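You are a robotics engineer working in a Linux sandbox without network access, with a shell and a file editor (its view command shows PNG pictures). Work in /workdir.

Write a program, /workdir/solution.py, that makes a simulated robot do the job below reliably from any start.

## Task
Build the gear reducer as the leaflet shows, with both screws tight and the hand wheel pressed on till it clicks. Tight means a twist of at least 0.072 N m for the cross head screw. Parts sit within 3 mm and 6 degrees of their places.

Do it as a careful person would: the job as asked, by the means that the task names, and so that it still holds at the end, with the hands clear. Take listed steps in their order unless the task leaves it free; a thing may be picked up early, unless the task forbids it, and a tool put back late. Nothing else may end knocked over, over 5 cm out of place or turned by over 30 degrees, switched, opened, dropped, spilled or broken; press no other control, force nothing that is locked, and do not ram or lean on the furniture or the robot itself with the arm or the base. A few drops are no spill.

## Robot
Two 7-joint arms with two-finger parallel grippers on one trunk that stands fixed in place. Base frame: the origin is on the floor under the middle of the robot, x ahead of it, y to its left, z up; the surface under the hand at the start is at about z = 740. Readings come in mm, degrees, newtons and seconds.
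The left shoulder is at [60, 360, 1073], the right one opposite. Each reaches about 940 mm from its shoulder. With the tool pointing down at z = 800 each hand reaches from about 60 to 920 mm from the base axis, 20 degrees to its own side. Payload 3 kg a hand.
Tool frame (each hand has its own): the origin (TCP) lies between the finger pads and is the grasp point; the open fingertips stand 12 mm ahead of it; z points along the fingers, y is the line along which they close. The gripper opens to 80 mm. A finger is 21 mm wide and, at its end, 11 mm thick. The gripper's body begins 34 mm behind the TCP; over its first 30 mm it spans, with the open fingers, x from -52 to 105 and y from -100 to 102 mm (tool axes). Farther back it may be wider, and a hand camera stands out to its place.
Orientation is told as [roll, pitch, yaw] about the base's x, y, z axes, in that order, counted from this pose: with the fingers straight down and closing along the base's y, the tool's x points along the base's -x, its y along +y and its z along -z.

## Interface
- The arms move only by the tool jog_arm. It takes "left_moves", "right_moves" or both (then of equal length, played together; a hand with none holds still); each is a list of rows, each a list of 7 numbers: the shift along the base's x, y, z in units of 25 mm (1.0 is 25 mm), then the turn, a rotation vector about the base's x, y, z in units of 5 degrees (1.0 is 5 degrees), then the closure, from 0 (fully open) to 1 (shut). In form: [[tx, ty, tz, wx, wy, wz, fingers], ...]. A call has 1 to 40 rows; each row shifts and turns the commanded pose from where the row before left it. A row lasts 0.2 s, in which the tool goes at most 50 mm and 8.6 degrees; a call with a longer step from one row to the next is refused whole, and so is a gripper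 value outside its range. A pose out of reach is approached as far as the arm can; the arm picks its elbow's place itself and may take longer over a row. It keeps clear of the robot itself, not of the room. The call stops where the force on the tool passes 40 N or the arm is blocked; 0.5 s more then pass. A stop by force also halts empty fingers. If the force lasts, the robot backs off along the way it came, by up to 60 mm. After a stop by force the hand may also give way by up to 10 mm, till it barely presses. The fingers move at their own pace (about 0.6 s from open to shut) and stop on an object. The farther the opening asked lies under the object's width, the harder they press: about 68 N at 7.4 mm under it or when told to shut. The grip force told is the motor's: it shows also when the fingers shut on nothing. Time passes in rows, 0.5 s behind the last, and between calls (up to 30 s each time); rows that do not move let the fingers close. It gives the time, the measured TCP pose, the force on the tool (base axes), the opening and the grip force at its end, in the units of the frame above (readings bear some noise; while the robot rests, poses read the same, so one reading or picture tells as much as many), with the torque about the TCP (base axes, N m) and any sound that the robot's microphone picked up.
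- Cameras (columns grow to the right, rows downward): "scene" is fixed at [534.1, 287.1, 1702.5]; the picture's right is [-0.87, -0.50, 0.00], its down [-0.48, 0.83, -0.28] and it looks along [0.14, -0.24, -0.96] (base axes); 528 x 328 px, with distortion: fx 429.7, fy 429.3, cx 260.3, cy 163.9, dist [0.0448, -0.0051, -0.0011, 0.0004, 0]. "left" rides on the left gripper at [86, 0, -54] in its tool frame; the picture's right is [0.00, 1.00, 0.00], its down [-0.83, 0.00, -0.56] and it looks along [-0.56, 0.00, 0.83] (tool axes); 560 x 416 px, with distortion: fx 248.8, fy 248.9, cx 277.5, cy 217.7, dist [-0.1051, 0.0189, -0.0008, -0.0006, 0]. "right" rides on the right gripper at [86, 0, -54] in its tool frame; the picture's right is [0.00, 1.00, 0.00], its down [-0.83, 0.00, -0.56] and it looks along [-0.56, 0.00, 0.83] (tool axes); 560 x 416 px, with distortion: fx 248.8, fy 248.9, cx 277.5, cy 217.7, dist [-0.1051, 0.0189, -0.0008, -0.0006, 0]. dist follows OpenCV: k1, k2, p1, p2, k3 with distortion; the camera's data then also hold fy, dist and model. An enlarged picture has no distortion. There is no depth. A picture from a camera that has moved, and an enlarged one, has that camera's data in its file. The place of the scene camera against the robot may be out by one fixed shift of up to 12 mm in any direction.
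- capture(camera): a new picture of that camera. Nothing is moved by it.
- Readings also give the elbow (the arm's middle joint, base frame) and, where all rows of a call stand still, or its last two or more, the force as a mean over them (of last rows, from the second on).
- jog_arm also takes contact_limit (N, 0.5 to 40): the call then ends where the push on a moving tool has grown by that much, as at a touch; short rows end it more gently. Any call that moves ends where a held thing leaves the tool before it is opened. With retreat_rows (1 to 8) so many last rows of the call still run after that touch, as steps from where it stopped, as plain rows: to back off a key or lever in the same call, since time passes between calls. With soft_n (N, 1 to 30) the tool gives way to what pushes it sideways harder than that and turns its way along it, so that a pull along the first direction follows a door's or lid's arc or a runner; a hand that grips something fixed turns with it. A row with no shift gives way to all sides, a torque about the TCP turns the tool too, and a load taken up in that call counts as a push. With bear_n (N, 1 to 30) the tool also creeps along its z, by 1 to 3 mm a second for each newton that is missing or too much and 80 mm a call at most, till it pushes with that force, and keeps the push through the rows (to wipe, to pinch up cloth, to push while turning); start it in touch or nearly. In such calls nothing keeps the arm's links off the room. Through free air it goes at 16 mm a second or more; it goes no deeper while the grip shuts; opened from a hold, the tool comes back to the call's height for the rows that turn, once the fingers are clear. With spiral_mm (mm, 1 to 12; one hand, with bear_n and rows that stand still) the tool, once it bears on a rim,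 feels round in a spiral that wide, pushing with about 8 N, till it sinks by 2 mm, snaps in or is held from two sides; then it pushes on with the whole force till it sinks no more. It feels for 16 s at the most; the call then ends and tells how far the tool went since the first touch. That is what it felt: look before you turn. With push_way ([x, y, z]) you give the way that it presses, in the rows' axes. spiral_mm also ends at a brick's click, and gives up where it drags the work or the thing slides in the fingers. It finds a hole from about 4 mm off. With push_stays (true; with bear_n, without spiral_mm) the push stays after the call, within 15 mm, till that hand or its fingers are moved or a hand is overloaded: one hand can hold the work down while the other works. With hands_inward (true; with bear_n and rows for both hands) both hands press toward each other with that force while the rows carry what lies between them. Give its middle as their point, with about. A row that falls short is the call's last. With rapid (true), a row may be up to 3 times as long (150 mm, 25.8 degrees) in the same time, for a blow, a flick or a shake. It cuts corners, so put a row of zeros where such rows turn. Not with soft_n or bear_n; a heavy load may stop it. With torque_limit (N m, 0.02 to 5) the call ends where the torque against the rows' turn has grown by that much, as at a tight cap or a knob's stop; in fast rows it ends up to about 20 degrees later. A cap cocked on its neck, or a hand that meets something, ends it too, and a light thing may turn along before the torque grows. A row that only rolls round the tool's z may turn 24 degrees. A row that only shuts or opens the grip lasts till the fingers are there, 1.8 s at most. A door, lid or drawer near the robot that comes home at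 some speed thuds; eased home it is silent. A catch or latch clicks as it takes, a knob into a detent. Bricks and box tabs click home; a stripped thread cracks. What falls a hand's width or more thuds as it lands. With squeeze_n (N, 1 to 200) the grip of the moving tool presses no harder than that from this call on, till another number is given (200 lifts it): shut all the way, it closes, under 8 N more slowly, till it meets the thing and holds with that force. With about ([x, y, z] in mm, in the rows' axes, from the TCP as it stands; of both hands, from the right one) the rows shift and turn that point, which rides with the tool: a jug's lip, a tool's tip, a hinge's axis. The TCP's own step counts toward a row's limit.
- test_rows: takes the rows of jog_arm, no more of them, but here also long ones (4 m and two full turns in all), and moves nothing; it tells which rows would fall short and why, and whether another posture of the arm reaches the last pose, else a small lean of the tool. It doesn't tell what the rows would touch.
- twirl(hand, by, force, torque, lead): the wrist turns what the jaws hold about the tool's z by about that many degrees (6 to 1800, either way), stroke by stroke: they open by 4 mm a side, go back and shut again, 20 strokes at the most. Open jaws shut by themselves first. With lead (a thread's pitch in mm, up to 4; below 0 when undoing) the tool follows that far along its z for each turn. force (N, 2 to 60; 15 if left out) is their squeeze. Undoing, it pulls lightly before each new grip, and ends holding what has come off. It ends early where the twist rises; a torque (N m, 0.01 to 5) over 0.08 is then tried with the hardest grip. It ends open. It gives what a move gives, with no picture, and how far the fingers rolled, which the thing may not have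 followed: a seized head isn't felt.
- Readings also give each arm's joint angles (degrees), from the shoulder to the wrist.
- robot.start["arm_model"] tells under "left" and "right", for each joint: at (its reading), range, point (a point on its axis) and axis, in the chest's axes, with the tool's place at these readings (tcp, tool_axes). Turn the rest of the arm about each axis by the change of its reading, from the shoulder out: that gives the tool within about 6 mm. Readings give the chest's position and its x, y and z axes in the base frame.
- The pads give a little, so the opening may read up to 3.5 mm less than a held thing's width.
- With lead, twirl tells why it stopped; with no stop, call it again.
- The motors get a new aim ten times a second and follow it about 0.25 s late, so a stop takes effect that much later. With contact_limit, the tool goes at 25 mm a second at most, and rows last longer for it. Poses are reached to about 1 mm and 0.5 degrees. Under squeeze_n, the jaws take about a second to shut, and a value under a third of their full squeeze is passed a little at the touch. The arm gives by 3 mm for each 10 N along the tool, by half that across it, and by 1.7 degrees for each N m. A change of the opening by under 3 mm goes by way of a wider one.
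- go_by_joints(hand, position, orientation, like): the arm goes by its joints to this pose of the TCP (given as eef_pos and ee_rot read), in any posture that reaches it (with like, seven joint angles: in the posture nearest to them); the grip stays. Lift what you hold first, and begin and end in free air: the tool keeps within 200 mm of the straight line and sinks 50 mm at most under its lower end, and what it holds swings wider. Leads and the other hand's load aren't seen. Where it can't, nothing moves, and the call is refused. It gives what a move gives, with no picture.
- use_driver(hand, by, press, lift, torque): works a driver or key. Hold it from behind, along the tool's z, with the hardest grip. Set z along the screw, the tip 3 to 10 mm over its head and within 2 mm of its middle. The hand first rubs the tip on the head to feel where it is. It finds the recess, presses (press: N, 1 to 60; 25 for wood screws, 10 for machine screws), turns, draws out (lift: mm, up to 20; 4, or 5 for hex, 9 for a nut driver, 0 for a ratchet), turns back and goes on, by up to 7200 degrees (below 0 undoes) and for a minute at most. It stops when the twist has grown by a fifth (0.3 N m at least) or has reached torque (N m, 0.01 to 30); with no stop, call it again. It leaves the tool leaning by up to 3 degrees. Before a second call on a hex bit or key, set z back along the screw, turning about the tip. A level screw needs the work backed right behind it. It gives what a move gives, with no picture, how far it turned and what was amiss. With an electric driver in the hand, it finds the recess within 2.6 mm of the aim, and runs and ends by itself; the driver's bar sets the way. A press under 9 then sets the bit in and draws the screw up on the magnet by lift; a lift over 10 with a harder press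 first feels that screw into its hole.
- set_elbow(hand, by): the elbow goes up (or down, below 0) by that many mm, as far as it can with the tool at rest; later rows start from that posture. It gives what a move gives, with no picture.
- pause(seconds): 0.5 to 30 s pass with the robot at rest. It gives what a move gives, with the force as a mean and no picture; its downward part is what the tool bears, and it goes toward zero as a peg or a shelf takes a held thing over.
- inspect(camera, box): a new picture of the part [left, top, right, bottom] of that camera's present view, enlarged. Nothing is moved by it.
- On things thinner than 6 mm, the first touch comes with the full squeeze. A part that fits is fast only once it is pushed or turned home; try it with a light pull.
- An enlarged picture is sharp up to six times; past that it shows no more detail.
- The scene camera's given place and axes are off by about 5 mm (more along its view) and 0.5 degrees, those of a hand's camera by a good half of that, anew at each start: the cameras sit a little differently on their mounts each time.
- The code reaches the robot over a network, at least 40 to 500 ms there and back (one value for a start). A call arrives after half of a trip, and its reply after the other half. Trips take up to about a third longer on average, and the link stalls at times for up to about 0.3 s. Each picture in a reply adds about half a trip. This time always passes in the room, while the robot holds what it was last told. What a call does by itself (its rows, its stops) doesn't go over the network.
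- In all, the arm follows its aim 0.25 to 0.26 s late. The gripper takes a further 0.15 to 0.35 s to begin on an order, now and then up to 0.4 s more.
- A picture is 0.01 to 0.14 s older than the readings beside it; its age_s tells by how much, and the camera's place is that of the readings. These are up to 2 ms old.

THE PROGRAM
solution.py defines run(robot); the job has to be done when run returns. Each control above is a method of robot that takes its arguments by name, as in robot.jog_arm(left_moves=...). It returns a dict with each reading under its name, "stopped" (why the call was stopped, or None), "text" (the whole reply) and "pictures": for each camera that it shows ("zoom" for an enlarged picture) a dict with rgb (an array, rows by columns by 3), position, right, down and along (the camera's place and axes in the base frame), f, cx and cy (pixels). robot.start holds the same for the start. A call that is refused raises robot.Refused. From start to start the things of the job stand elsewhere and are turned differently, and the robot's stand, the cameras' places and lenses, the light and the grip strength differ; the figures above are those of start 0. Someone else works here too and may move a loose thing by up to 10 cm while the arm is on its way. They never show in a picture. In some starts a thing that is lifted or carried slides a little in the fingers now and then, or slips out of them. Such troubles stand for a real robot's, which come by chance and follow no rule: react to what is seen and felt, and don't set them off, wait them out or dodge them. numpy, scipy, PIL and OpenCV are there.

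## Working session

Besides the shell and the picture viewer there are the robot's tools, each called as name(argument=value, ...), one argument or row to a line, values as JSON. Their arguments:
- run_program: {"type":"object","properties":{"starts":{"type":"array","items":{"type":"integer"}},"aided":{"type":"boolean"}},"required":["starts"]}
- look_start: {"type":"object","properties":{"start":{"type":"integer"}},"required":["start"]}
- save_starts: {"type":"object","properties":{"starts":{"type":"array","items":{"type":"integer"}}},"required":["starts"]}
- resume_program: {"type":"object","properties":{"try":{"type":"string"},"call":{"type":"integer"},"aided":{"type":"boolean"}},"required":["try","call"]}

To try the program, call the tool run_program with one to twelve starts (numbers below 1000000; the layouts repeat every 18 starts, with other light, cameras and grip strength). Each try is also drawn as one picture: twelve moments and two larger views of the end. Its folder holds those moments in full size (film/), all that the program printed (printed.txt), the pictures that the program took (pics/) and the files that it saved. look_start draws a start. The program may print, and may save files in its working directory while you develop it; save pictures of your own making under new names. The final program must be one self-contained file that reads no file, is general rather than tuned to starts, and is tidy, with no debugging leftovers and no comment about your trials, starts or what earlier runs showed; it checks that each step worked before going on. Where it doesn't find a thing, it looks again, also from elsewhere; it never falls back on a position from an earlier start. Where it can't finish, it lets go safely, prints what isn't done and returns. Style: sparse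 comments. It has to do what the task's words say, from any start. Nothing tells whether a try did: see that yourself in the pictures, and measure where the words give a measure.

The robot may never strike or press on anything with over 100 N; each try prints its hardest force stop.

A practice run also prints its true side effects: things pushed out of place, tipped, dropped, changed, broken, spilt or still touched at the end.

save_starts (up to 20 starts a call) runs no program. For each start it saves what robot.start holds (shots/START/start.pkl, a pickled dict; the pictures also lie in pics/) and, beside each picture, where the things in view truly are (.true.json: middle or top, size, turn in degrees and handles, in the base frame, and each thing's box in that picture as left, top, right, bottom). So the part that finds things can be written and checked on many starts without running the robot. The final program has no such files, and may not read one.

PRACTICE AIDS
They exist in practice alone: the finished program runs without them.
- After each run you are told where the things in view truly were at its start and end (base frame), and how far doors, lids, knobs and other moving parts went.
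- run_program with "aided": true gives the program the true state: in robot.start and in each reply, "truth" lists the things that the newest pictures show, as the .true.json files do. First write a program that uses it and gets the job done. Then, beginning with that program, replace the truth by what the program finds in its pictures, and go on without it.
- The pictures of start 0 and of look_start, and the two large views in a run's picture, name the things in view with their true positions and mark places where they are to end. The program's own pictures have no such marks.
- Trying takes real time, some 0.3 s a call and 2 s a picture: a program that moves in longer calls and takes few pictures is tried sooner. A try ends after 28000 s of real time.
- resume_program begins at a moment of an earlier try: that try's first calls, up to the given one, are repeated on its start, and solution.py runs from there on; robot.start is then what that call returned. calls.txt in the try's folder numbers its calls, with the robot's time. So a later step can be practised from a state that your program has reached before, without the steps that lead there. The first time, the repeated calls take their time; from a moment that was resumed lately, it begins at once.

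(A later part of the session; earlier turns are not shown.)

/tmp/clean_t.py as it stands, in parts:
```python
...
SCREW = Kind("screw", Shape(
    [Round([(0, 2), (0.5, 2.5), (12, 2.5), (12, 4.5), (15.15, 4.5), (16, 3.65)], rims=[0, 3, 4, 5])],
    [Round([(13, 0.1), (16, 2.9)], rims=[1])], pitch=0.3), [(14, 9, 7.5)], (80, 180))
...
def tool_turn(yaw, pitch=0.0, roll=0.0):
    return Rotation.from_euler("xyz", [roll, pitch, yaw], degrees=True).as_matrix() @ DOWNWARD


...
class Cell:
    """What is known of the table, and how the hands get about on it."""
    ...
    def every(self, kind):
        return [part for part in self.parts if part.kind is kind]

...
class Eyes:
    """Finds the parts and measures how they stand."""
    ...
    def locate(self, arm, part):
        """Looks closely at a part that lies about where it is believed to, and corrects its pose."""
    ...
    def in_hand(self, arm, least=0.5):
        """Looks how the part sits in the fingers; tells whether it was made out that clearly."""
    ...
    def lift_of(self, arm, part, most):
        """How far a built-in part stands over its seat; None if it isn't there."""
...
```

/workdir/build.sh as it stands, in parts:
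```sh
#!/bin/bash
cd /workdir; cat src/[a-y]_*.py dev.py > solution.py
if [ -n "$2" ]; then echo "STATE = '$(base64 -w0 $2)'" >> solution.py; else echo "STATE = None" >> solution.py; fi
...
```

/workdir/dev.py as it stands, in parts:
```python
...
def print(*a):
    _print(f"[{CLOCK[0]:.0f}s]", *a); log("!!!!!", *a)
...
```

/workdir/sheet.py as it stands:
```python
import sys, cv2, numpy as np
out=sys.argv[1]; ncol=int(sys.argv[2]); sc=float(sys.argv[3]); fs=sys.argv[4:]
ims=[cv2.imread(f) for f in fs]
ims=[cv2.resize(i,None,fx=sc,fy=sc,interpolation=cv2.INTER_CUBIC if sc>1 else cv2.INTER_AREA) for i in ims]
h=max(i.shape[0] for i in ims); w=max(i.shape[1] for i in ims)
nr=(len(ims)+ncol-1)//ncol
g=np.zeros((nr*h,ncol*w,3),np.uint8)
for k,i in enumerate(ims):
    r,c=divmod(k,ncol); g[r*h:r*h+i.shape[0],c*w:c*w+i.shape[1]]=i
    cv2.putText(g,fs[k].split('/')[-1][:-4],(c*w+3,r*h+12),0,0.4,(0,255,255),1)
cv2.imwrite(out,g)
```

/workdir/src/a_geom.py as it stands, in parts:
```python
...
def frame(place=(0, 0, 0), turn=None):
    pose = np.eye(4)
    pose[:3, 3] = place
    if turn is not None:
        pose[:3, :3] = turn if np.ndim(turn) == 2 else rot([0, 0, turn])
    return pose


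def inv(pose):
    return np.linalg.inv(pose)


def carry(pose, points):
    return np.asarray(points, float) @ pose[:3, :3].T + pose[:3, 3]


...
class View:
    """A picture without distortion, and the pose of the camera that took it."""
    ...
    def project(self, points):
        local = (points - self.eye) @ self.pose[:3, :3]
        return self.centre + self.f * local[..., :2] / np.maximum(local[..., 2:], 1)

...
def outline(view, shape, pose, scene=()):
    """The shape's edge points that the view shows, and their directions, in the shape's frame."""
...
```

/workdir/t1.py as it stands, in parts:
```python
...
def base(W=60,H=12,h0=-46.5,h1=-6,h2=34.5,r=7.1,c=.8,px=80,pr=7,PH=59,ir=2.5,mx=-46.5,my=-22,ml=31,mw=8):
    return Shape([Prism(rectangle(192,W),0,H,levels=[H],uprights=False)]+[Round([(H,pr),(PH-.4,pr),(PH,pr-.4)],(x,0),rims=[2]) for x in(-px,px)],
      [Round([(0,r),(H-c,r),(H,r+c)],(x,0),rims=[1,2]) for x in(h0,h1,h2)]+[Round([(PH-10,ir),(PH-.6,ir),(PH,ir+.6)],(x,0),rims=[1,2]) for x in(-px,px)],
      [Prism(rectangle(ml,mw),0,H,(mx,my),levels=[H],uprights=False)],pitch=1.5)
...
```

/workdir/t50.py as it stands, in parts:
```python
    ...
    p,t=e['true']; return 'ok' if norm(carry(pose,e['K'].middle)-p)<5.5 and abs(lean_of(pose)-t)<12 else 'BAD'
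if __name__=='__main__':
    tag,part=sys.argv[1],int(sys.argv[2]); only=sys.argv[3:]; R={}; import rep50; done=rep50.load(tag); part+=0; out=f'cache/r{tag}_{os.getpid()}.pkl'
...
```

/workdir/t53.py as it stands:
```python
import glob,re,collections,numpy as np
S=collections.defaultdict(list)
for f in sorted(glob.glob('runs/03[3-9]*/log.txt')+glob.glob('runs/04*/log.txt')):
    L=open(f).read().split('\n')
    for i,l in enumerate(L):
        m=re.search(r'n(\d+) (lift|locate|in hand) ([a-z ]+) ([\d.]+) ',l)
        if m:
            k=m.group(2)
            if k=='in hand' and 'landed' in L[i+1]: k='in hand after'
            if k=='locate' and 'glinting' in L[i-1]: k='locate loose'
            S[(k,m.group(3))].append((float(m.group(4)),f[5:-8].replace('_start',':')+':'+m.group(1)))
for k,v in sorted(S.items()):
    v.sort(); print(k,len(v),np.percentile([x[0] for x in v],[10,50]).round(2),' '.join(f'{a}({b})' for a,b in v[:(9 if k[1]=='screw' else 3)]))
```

```bash
cd /workdir && cat >> t53.py <<'E'
print(' '.join(f'{a}({b})' for a,b in S[('locate','screw')][:22]))
E
python3 t53.py | tail -n 1; python3 sheet.py /tmp/a.png 4 0.62 runs/040_start500/n09{0,1,3}.jpg runs/040_start500/n097.jpg runs/033_start202/n08{5,6}.jpg runs/033_start209/n09{0,1}.jpg runs/033_start206/n{090,092,098,100}.jpg runs/036_start310/n039.jpg runs/034_start206/n02{6,7}.jpg runs/035_start304/n100.jpg; grep -h -E "n09[0-3]" runs/040_start500/log.txt | cut -c1-150;  grep -h -E "n08[5-8]" runs/033_start202/log.txt | cut -c1-150; grep -h -E "n09[0-3]" runs/033_start209/log.txt | cut -c1-150
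```

```text
0.26(034:206:082) 0.31(035:304:100) 0.33(035:304:283) 0.35(035:304:335) 0.39(035:304:288) 0.4(033:206:100) 0.44(033:206:090) 0.45(033:206:098) 0.54(033:206:092) 0.78(033:206:105) 0.8(036:310:022) 0.83(037:306:029) 0.84(033:201:094) 0.85(033:208:092) 0.85(037:312:033) 0.85(037:313:027) 0.86(033:207:094) 0.86(038:405:107) 0.87(033:201:088) 0.87(033:207:088) 0.87(033:208:086) 0.87(034:206:019)
[576s #255] n090 locate screw 0.90 [ 0.5  -1.05 -0.1   0.02  0.16  0.  ]
[589s #262] n091 in hand screw 0.50 [-0.66  0.56 -0.38  1.92  1.38 -0.  ]
[589s #263] n092 base 0.73 [-2.17  0.69  0.59  0.48  0.35  0.08]
[600s #267] n093 in hand screw 0.82 [ 0.34 -0.48 -0.95  5.15  2.92 -0.17]
[584s #242] n085 locate screw 0.92 [ 2.08 -0.52  0.23  0.09  0.08 -0.  ]
[594s #249] n086 in hand screw 0.58 [-0.24 -0.47  2.43  7.28  1.55 -0.08]
[1138s #262] n090 locate screw 0.90 [-2.71 -0.31 -0.94  0.14  0.24  0.01]
[1157s #269] n091 in hand screw 0.65 [ 0.97  0.79 -2.18 -2.18  4.35  0.11]
[1157s #270] n092 base 0.75 [-0.54 -0.07 -1.13  0.24  0.7   0.24]
[1221s #276] n093 in hand screw 0.73 [ 0.53 -0.16 -0.82 -2.14 -5.51  0.23]
```

View /tmp/a.png

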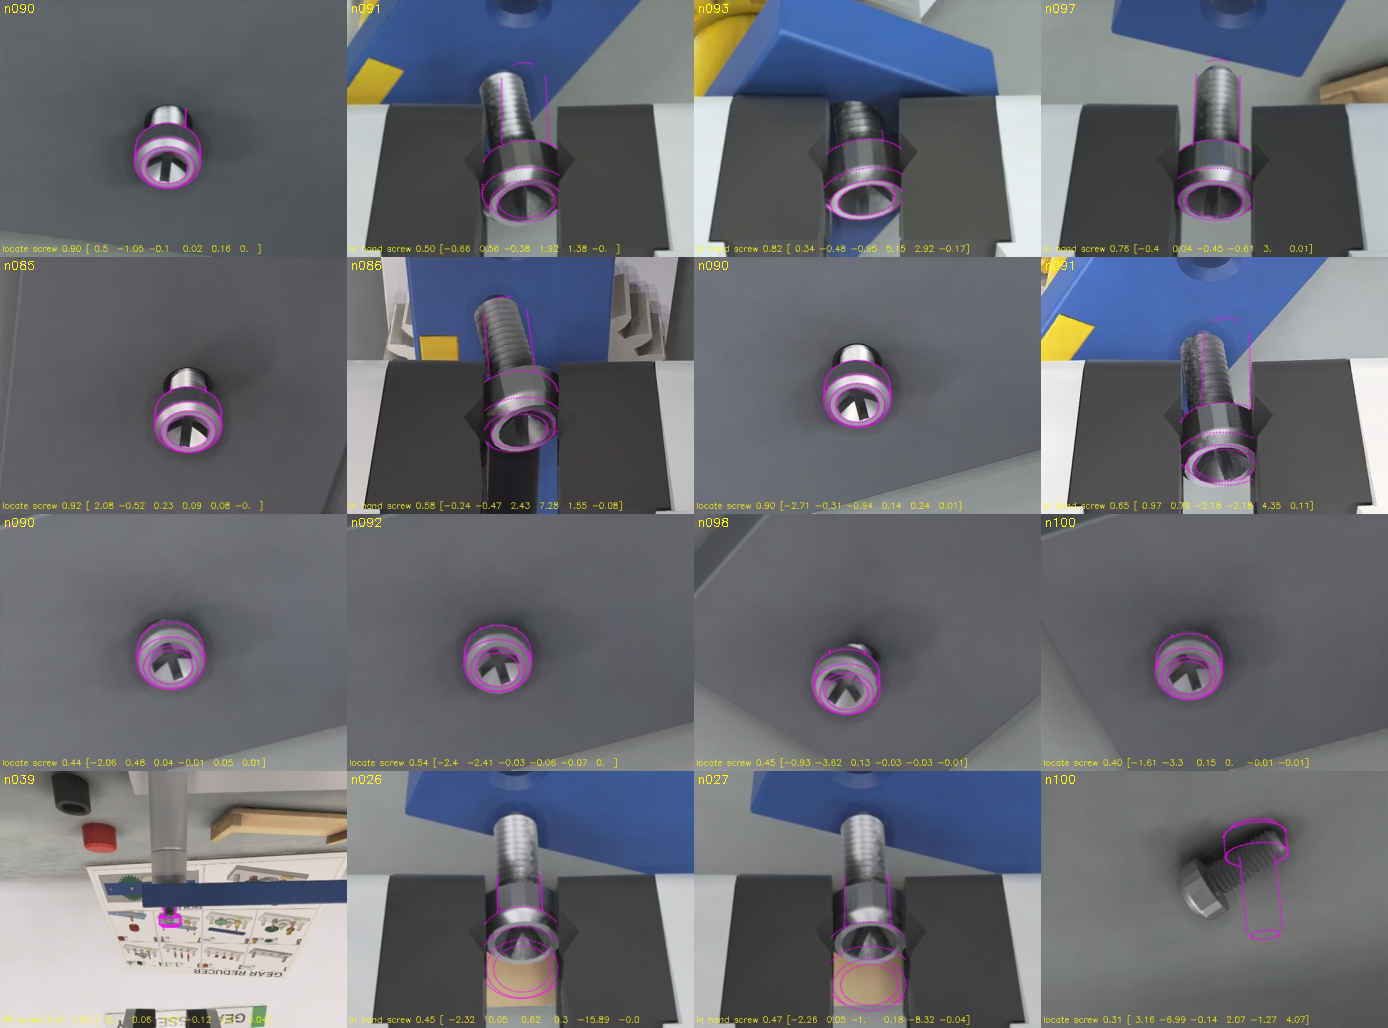

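```bash
cd /workdir && sed -n '1,/^class Strokes/p' src/a_geom.py | sed -n '20,100p'; cat > t54.py <<'E'
import json,sys,numpy as np,cv2,importlib.util,pickle
def load(p):
    sp=importlib.util.spec_from_file_location('c',p); c=importlib.util.module_from_spec(sp); sp.loader.exec_module(c); return c
import glob
src="".join(open(f).read() for f in sorted(glob.glob("src/[a-y]_*.py")))
src+='''
OUT=[]
def note(*a,view=None,items=(),scene=()):
    print('   ',*[round(x,2) if isinstance(x,float) else x for x in a])
    if view is not None:
        im=view.rgb.copy()
        for shape,pose in items:
            p,_=outline(view,shape,pose,scene)
            for u,v in view.project(carry(pose,p)): cv2.circle(im,(int(round(u*16)),int(round(v*16))),9,(255,0,255),-1,cv2.LINE_AA,4)
        cv2.putText(im,' '.join(str(round(x,2) if isinstance(x,float) else x) for x in a[:3]),(3,405),0,0.6,(255,255,0),2)
        OUT.append(im[:,:,::-1])
def show_truth(*a,**k): pass
def keep_examine(*a,**k): pass
np.set_printoptions(precision=2,suppress=True,linewidth=200)
'''
open('/tmp/off.py','w').write(src); c=load('/tmp/off.py')
def pic(run,n):
    d=json.load(open(f'runs/{run}/pics/{n}_zoom.json')); d['rgb']=cv2.imread(f'runs/{run}/pics/{n}_zoom.png')[:,:,::-1]; return d
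class FakeArm(c.Arm):
    def __init__(s): s.name='left'; s.side=1; s.mount=c.MOUNT; s.part=None; s.op=19.
    opening=property(lambda s:s.op)
    def show(s,p):
        s.p=p; s.pose=c.View(p).pose@c.inv(c.MOUNT)
    def look(s,point=None,size=None,pose=None): return c.View(s.p,(s.pose if pose is None else pose)@s.mount)
def cell_of(arm):
    class R: start=None
    old=c.Arm; c.Arm=lambda r,n: arm
    cell=c.Cell(R); c.Arm=old; return cell
def sheet(path,n=4,sc=0.6):
    ims=[cv2.resize(i,None,fx=sc,fy=sc,interpolation=cv2.INTER_AREA) for i in c.OUT]
    ims+= [ims[0]*0]*(-len(ims)%n)
    cv2.imwrite(path,np.vstack([np.hstack(ims[i:i+n]) for i in range(0,len(ims),n)]))
if __name__=='__main__':
    R='042_start527'; arm=FakeArm(); cell=cell_of(arm); eyes=c.Eyes(cell)
    cell.holder.pose=c.frame([839,318.5,740],-94)
    one,two=cell.every(c.SCREW)
    for n,s in ((284,one),(302,two)):
        arm.show(pic(R,n))
        try: eyes.locate(arm,s)
        except c.Trouble as t: print(t)
    for n in (310,319):
        arm.show(pic(R,n)); arm.op=7.5; arm.part=two; arm.grip=c.SCREW.grips[0]; arm.hold=c.frame([0,0,14+7.5],c.tool_turn(0))
        print(eyes.in_hand(arm))
    arm.part=None; arm.op=15
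    for p in cell.kit[:-1]:
        p.local,p.host=c.frame(p.seat.place),cell.base
    for n in (322,372,480,490,499,517,625):
        cell.base.pose=c.frame([659,80,740],-62)
        two.local=c.frame(two.seat.place-3*c.UP*(n>330))
        arm.show(pic(R,n))
        try: print(n,eyes.lift_of(arm,two,9 if n<330 else 6))
        except c.Trouble as t: print(t)
    sheet('/tmp/a.png')
E
OMP_NUM_THREADS=1 python3 t54.py
```

```text
def rotvec(matrix):
    return Rotation.from_matrix(matrix[:3, :3]).as_rotvec(degrees=True)


def frame(place=(0, 0, 0), turn=None):
    pose = np.eye(4)
    pose[:3, 3] = place
    if turn is not None:
        pose[:3, :3] = turn if np.ndim(turn) == 2 else rot([0, 0, turn])
    return pose


def inv(pose):
    return np.linalg.inv(pose)


def carry(pose, points):
    return np.asarray(points, float) @ pose[:3, :3].T + pose[:3, 3]


def shifted(pose, by):
    return frame(by) @ pose


def raised(pose, height):
    return shifted(pose, height * UP)


def nudged(pose, step):
    """The pose shifted by step[:3] and turned about its own origin by step[3:], in the outer axes."""
    return frame(pose[:3, 3] + step[:3], rot(step[3:]) @ pose[:3, :3])


def swung(pose, pivot, turn):
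    """The pose turned about a point of its own, by a rotation vector in the outer axes."""
    return nudged(pose @ frame(pivot), np.r_[0, 0, 0, turn]) @ frame(-pivot)


def difference(a, b):
    return np.r_[a[:3, 3] - b[:3, 3], rotvec(a[:3, :3] @ b[:3, :3].T)]


def yaw_of(pose):
    return np.degrees(np.arctan2(pose[1, 0], pose[0, 0]))


def turn_between(a, b):
    axis = np.cross(a, b)
    return rot(unit(axis) * np.degrees(np.arctan2(norm(axis), a @ b)))


def lean_of(pose):
    return np.degrees(np.arccos(np.clip(pose[2, 2], -1, 1)))


def wrap(angle, period=360.0):
    return (angle + period / 2) % period - period / 2


def first(entry):
    return entry[0]


def norm(vector):
    return float(np.linalg.norm(vector))


def unit(vectors):
    return vectors / (np.linalg.norm(vectors, axis=-1, keepdims=True) + 1e-9)


def polar(radius, degrees):
    angle = np.radians(degrees)
    return np.stack([radius * np.cos(angle), radius * np.sin(angle)], -1)


# ---------------------------------------------------------------- shapes

class Round:
    locate screw 0.79 [ 3.14 -6.11  0.91  4.49 13.26 -0.21]
    locate screw 0.58 [10.73 -9.2  -0.1   0.03 -0.01  0.  ]
    in hand screw 0.48 [-3.2  -2.1  -2.77 -1.21 -5.07 -0.05]
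False
    in hand screw 0.53 [-6.72 -2.83 -3.05  0.11 28.49 -0.03]
True
    base 0.64 [-3.12  0.66  3.44  0.32  0.6   2.01]
    lift screw 0.52 0.0 [-0.01 -0.01 -0.64 -0.02  0.22  0.04]
322 -0.6356728813153723
    base 0.74 [-1.63 -1.72  2.52 -0.15  1.16  0.97]
    lift screw 0.56 1.5 [-0.13 -0.22  1.74  0.72 -0.13 -0.53]
372 1.7415900540079292
    base 0.66 [ 1.09  0.38  2.7   0.18 -0.48  1.17]
    lift screw 0.43 0.0 [ 0.12  0.22 -0.17 -0.44  0.39 -0.06]
480 -0.17391304691818732
    base 0.65 [ 2.65 -0.13  1.97  0.21 -0.9   1.07]
    lift screw 0.46 0.0 [ 0.08  0.28 -0.27 -0.6   0.26 -0.31]
490 -0.26918967007190986
    base 0.63 [ 2.55  0.29  2.94  0.16 -0.55  1.25]
    lift screw 0.48 0.0 [ 0.    0.05  1.58 -0.15  0.01 -0.05]
499 1.576897527576989
    base 0.54 [ 3.38 -0.43  3.85  0.16  0.5   0.88]
    lift screw 0.46 1.5 [-0.01 -0.03  1.84  0.39 -0.07 -0.14]
517 1.8439265346298725
    base 0.75 [-1.36 -1.13  3.62  0.51  0.31  0.58]
    lift screw 0.49 0.0 [ 0.27  0.19  0.12 -0.6   0.69  0.37]
625 0.11624152189676806
```

```bash
cd /workdir && cat > t55.py <<'E'
import sys,glob,cv2,numpy as np
# pictures with much blue and neighbours
run=sys.argv[1]; fs=sorted(glob.glob(f'runs/{run}/pics/*.png'))
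o=[]
for f in fs:
    im=cv2.imread(f).astype(int); b=((im[...,0]-im[...,2])>45).mean()
    o.append(f"{f.split('/')[-1][:3]}{'' if 'zoom' in f else 'W'}{'*' if b>0.02 else ''}")
print(run,' '.join(o))
E
for s in 506 508 511; do python3 t55.py 042_start$s; done
```

```text
042_start506 000W 000W 000W 003 007 011W 012 013 014* 015 017 018 020* 021 022 023 024 027W 028 029 033W 034 035 040* 048* 056W 059* 061* 065 075 076 080 084 086 095 096 100 104 106 114 115 120 123 125 133 134 139 142 143 146 154 155 159 162 163 166 173 174 179 182 183 187 194 195 201 204 208 216 217 222 225 228 231W 233 235 238 245 246 247 254 257 260 272W 274 276 280 287 288 289 296 299 302* 310* 311* 316* 319* 322 330* 331* 335* 339* 341 348* 349* 354* 357* 359* 404* 409W 410* 413* 464* 466* 559* 561* 603* 606 613* 614* 621*
042_start508 000W 000W 000W 003 007 011W 012* 013* 014 015 017 018 019 020 023W 027W 028 029* 032W 033 036W 040W 041 045 055 056 061 065 067 076 077 082 086* 088 097 098 102 106 109 117* 118* 123* 127* 128* 130 138* 139* 144 148* 149 151 159* 160* 165 168* 169 173 181 182* 187 191* 193 198W 200 202 205 212* 213* 219* 222* 226 234 235 236 242 245 249 256* 257* 259 266* 269* 272* 278* 284W 286* 288* 291* 297* 303* 312* 313* 318* 321* 323 330* 331* 336* 339* 341 348* 349* 354* 357* 359* 404* 408* 509* 512* 563* 566 573* 574* 582*
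042_start511 000W 000W 000W 003 007 011W 012* 013* 014 015 017 018 019 020 021 022 025W 026 027 031W 032 033 035 038* 045* 057 066 067 072 075 079 087 089 093 097 099 107 108 113 117 119 127 128 133 136 137 140 148 149 153 156 157 160 168 169 173 176 177 181 188 189 195 198 202 210 211 218 221 223 231 232 233 241 244 247 255 256 257 263 267 270* 280W 282* 284* 287* 294* 295* 300* 304* 306 313* 314* 318* 322* 324 331* 332* 336* 340* 342* 388* 391* 484* 487* 538* 541 548* 549* 556*
```

```bash
cd /workdir && P() { r=$1; shift; for n in "$@"; do ls runs/042_start$r/pics/${n}_*.png; done; }; python3 sheet.py /tmp/a.png 5 0.55 $(P 506 040 048 056 059 061) $(P 508 272 278 284 291 297) $(P 511 038 045 270 280 287) $(P 506 404 409 410 413 464); for s in 506 508 511; do echo $s; python3 - <<E
L=[l.split() for l in open('runs/042_start$s/calls.txt')]
a,b={'506':(28,50),'508':(226,250),'511':(222,244)}['$s']
print(' '.join(f"{l[0]}:{l[1]}{l[3][0]}" for l in L[a:b]))
E
done
```

```text
506
29:46.2i 30:79.0j 31:83.7j 32:83.8i 33:85.3j 34:86.7j 35:88.5j 36:90.6j 37:92.2j 38:92.4i 39:99.6j 40:101.0j 41:102.8j 42:104.9j 43:109.3j 44:109.5c 45:111.9j 46:112.0i 47:114.0j 48:114.1i 49:143.2j 50:147.7j
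508
227:491.8j 228:493.6j 229:493.7i 230:526.0j 231:526.1i 232:528.3j 233:529.7j 234:531.5j 235:533.7j 236:535.3j 237:535.4i 238:538.7j 239:540.3j 240:542.1j 241:543.7j 242:547.3j 243:547.4c 244:550.4j 245:550.5i 246:552.4j 247:552.4i 248:585.5j 249:585.6i 250:587.4j
511
223:462.6j 224:464.4j 225:466.0j 226:469.2j 227:470.9j 228:471.0i 229:473.3j 230:475.1j 231:475.2i 232:482.1j 233:486.1j 234:486.2i 235:487.4j 236:488.9j 237:490.9j 238:492.0j 239:493.2j 240:494.8j 241:497.2j 242:501.3j 243:501.4c 244:504.1j
```

View /tmp/a.png

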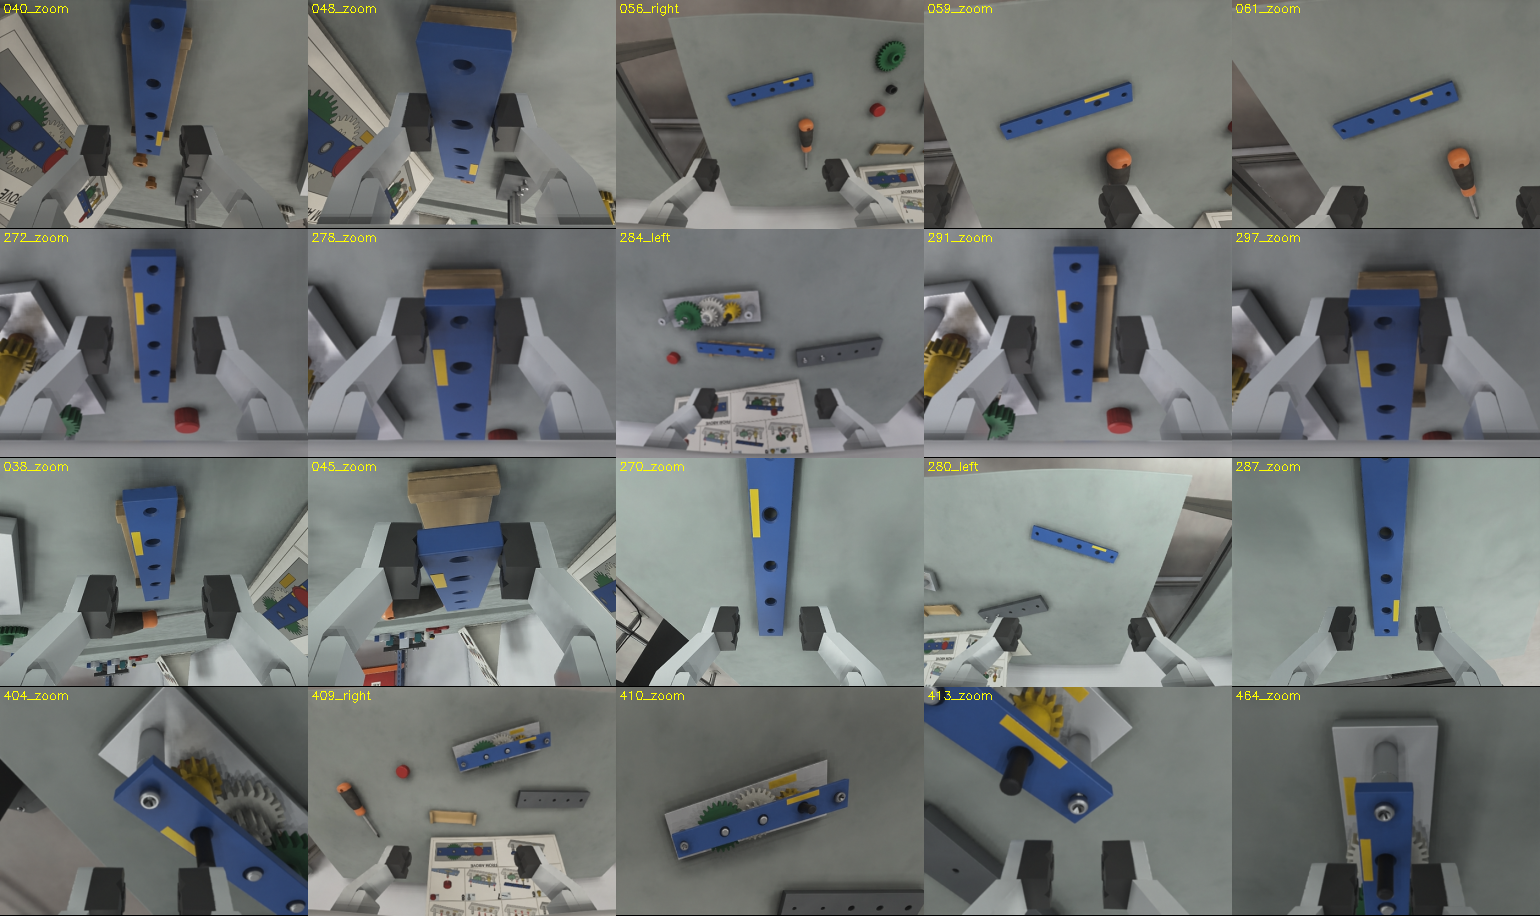

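```bash
cd /workdir && cat runs/03[3-9]*/log.txt runs/04*/log.txt | grep -o "stopped in row [0-9]* ([a-z]* hand): [^;]*" | sed 's/stopped in row [0-9]* ([a-z]* hand): //' | sed 's/[0-9]\+/N/g' | sort | uniq -c; for f in runs/03[3-9]*/log.txt runs/04*/log.txt; do grep -n -B3 -A3 -E "passed|40 N|blocked" $f | sed -e 's/  */ /g' | cut -c1-170 | sed "s|^|${f:5:12} |" ; done | head -n 90
```

```text
      9 it sank and bears again, or is held from two sides
    556 the force on the tool changed by as much as was asked
      2 the force on the tool passed its limit at N N (the readings are from after the stop)
     12 the held thing left the tool
    171 the torque grew by the amount asked
033_start210 155- truth []
033_start210 156-[1024s #237] n083 locate bridge 0.92 [-0.7 1. 0.22 0.26 -0.01 -0.53]
033_start210 157-[1028s #238] pick bridge left -95.43 [ 0. -0. 0.] 271.99 [18. 0. 9.] 4.00 0.00
033_start210 158: <jog_arm #241> stops so far: 1, the hardest at 40 N | stopped in row 1 (left hand): the force on the tool passed its limit at 40 N (the readings are from after the s
033_start210 159- at [572.6, 447.0, 752.4] [-0.1, 0.1, -95.4] F [-0.4, 0.0, -0.4] T [-0.09, 0.03, -0.01] 24.9
033_start210 160-[1035s #241] gripped 24.90 [-0.4 0. -0.4] -0.60
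033_start210 161: <jog_arm #242> stops so far: 1, the hardest at 40 N
033_start210 162: <jog_arm #243> stops so far: 1, the hardest at 40 N
033_start210 163-[1044s #244] n084 in hand bridge 0.96 [-0.55 -0.04 -1.15 0.42 0.22 0.06]
033_start210 164-[1044s #245] n085 base 0.76 [-0.46 -0.08 2.57 0.39 0.37 -0.05]
033_start210 165: <jog_arm #246> stops so far: 1, the hardest at 40 N
033_start210 166: <jog_arm #247> stops so far: 1, the hardest at 40 N
033_start210 167: <jog_arm #248> stops so far: 1, the hardest at 40 N
033_start210 168-[1092s #248] bear 5 [ 0.83 -0.8 -2.69 0.18 -0.4 0.19] [-1. 0.4 4.5]
033_start210 169: <jog_arm #249> stops so far: 1, the hardest at 40 N
033_start210 170-[1094s #250] n086 in hand bridge 0.95 [ 0.05 -0.02 0.03 -0.01 0.03 0.01]
033_start210 171-[1094s #250] landed [ 0.63 0.86 -2.69 0.29 0.15 0.28]
033_start210 172: <jog_arm #251> stops so far: 1, the hardest at 40 N
033_start210 173: <jog_arm #252> stops so far: 1, the hardest at 40 N
033_start210 174-[1107s #253] n087 base 0.70 [ 0.43 0.41 -2.31 0.14 0.23 0.44]
033_start210 175-[1107s #253] n088 lift bridge 0.91 0.00 [ 0.23 0.56 -0.1 0.24 -0.02 -0.15]
033_start210 176-[1107s #253] ===== fitting the screw
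033_start210 177: <jog_arm #254> stops so far: 1, the hardest at 40 N
033_start210 178-[1142s #255] n089 locate screw 0.88 [-1.83 -1.49 -0.51 0.23 0.05 0. ]
033_start210 179: <jog_arm #256> stops so far: 1, the hardest at 40 N
033_start210 180-[1147s #256] pick screw left -73.04 [0.23 0.05 0. ] 34.79 [0. 0. 7.5] 14.00 0.23
033_start210 181: <jog_arm #257> stops so far: 1, the hardest at 40 N
033_start210 182: <jog_arm #258> stops so far: 1, the hardest at 40 N
033_start210 183: <jog_arm #259> stops so far: 1, the hardest at 40 N
033_start210 184-[1155s #259] gripped 7.50 [-0.5 0.4 0.3] 0.10
033_start210 185: <jog_arm #260> stops so far: 1, the hardest at 40 N
033_start210 186: <jog_arm #261> stops so far: 1, the hardest at 40 N
033_start210 187-[1163s #262] n090 in hand screw 0.92 [ 0.46 0.06 -0.13 -0.24 -0.62 -0. ]
033_start210 188-[1163s #263] n091 base 0.74 [-0.81 -1.12 0.65 -0.57 0.17 -0.58]
033_start210 189: <jog_arm #264> stops so far: 1, the hardest at 40 N
033_start210 190: <jog_arm #265> stops so far: 1, the hardest at 40 N
033_start210 191-[1204s #265] bear 5 [ 0.99 0.04 -1.85 0.1 -0.34 -0.22] [0.3 0.1 5.5]
033_start210 192: <jog_arm #266> stops so far: 1, the hardest at 40 N
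033_start210 193-[1207s #267] n092 in hand screw 0.86 [ 0.59 -0. -0.4 0.31 0.18 0. ]
033_start210 194-[1207s #267] landed [-0.83 0.78 0.06 -0.13 0.34 -0.22]
033_start210 195: <jog_arm #268> stops so far: 1, the hardest at 40 N
033_start210 196: <jog_arm #269> stops so far: 1, the hardest at 40 N
033_start210 197-[1216s #270] n093 base 0.73 [ 0.29 0.41 0.53 -0.46 0.45 0.1 ]
033_start210 198-[1216s #270] n094 lift screw 0.87 1.50 [-0.36 -0.16 0.33 1. -0.39 -0.14]
033_start210 199-[1216s #270] ===== fitting the screw
033_start210 200: <jog_arm #271> stops so far: 1, the hardest at 40 N
033_start210 201-[1249s #272] n095 locate screw 0.91 [-2.97 -0.84 -0.01 0.19 0.04 -0. ]
033_start210 202: <jog_arm #273> stops so far: 1, the hardest at 40 N
033_start210 203-[1254s #273] pick screw left -73.04 [0.19 0.04 0. ] 54.39 [0. 0. 7.5] 14.00 0.19
033_start210 204: <jog_arm #274> stops so far: 1, the hardest at 40 N
033_start210 205: <jog_arm #275> stops so far: 1, the hardest at 40 N
033_start210 206: <jog_arm #276> stops so far: 1, the hardest at 40 N
033_start210 207-[1262s #276] gripped 7.50 [-0.7 0.3 1.1] -0.07
033_start210 208: <jog_arm #277> stops so far: 1, the hardest at 40 N
033_start210 209: <jog_arm #278> stops so far: 1, the hardest at 40 N
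033_start210 210-[1270s #279] n096 in hand screw 0.97 [ 0.49 0.06 0.09 -0.23 -0.82 -0.01]
033_start210 211-[1270s #280] n097 base 0.74 [-0.62 -0.33 -0.18 0.32 0.4 -0.33]
033_start210 212: <jog_arm #281> stops so far: 1, the hardest at 40 N
033_start210 213: <jog_arm #282> stops so far: 1, the hardest at 40 N
033_start210 214-[1291s #282] bear 5 [-0.57 1.1 -1.32 -0.15 -0.22 0.31] [ 0.1 -0.9 5.1]
033_start210 215: <jog_arm #283> stops so far: 1, the hardest at 40 N
033_start210 216-[1294s #284] n098 in hand screw 0.93 [ 0.25 -0. -0.4 0.31 0.45 0.01]
033_start210 217-[1294s #284] landed [-1.35 -0.63 0.58 -0.18 0.33 0.31]
033_start210 218: <jog_arm #285> stops so far: 1, the hardest at 40 N
033_start210 219: <jog_arm #286> stops so far: 1, the hardest at 40 N
033_start210 220-[1302s #287] n099 base 0.87 [-0.25 1.46 1.24 0.29 0.15 0.42]
033_start210 221-[1302s #287] n100 lift screw 0.82 0.00 [-0.2 -0.07 0.03 0.32 -0.1 -0.03]
033_start210 222-[1302s #287] ===== starting the first screw
033_start210 223: <jog_arm #288> stops so far: 1, the hardest at 40 N
033_start210 224-[1320s #289] n101 base 0.80 [ 0.8 -0.38 -0.3 -0.12 -0.13 0.25]
033_start210 225: <jog_arm #290> stops so far: 1, the hardest at 40 N
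033_start210 226: <jog_arm #291> stops so far: 1, the hardest at 40 N
033_start210 227: <jog_arm #292> stops so far: 1, the hardest at 40 N | stopped in row 6 (left hand): the force on the tool changed by as much as was asked; the commanded pose now lie
033_start210 228- at [696.7, 122.4, 819.7] [-0.2, 0.1, 54.6] F [-0.2, 0.6, 0.4] T [0.01, -0.02, -0.01] 15.7
033_start210 229: <jog_arm #293> stops so far: 1, the hardest at 40 N
033_start210 230: <jog_arm #294> stops so far: 1, the hardest at 40 N
033_start210 231: <jog_arm #295> stops so far: 1, the hardest at 40 N
033_start210 232: <jog_arm #296> stops so far: 1, the hardest at 40 N
033_start210 233-[1352s #296] stroke 7.70 16.35 240.00 [ 0. 0.05 -0.02] [-1.3 2.5 0.8]
033_start210 234: <jog_arm #297> stops so far: 1, the hardest at 40 N
033_start210 235: <jog_arm #298> stops so far: 1, the hardest at 40 N
033_start210 236: <jog_arm #299> stops so far: 1, the hardest at 40 N
033_start210 237: <jog_arm #300> stops so far: 1, the hardest at 40 N | stopped in row 5 (left hand): the force on the tool changed by as much as was asked; the commanded pose now lie
033_start210 238- at [694.3, 121.7, 820.3] [-0.2, 0.2, 54.5] F [-0.1, 0.6, 0.5] T [0.0, 0.01, 0.0] 14.7
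033_start210 239: <jog_arm #301> stops so far: 1, the hardest at 40 N
033_start210 240: <jog_arm #302> stops so far: 1, the hardest at 40 N
033_start210 241: <jog_arm #303> stops so far: 1, the hardest at 40 N
033_start210 242: <jog_arm #304> stops so far: 1, the hardest at 40 N
033_start210 243-[1381s #304] stroke 7.90 16.95 239.90 [-0.05 -0.01 0.02] [ 1.2 -1.7 -0.5]
033_start210 244: <jog_arm #305> stops so far: 1, the hardest at 40 N
```

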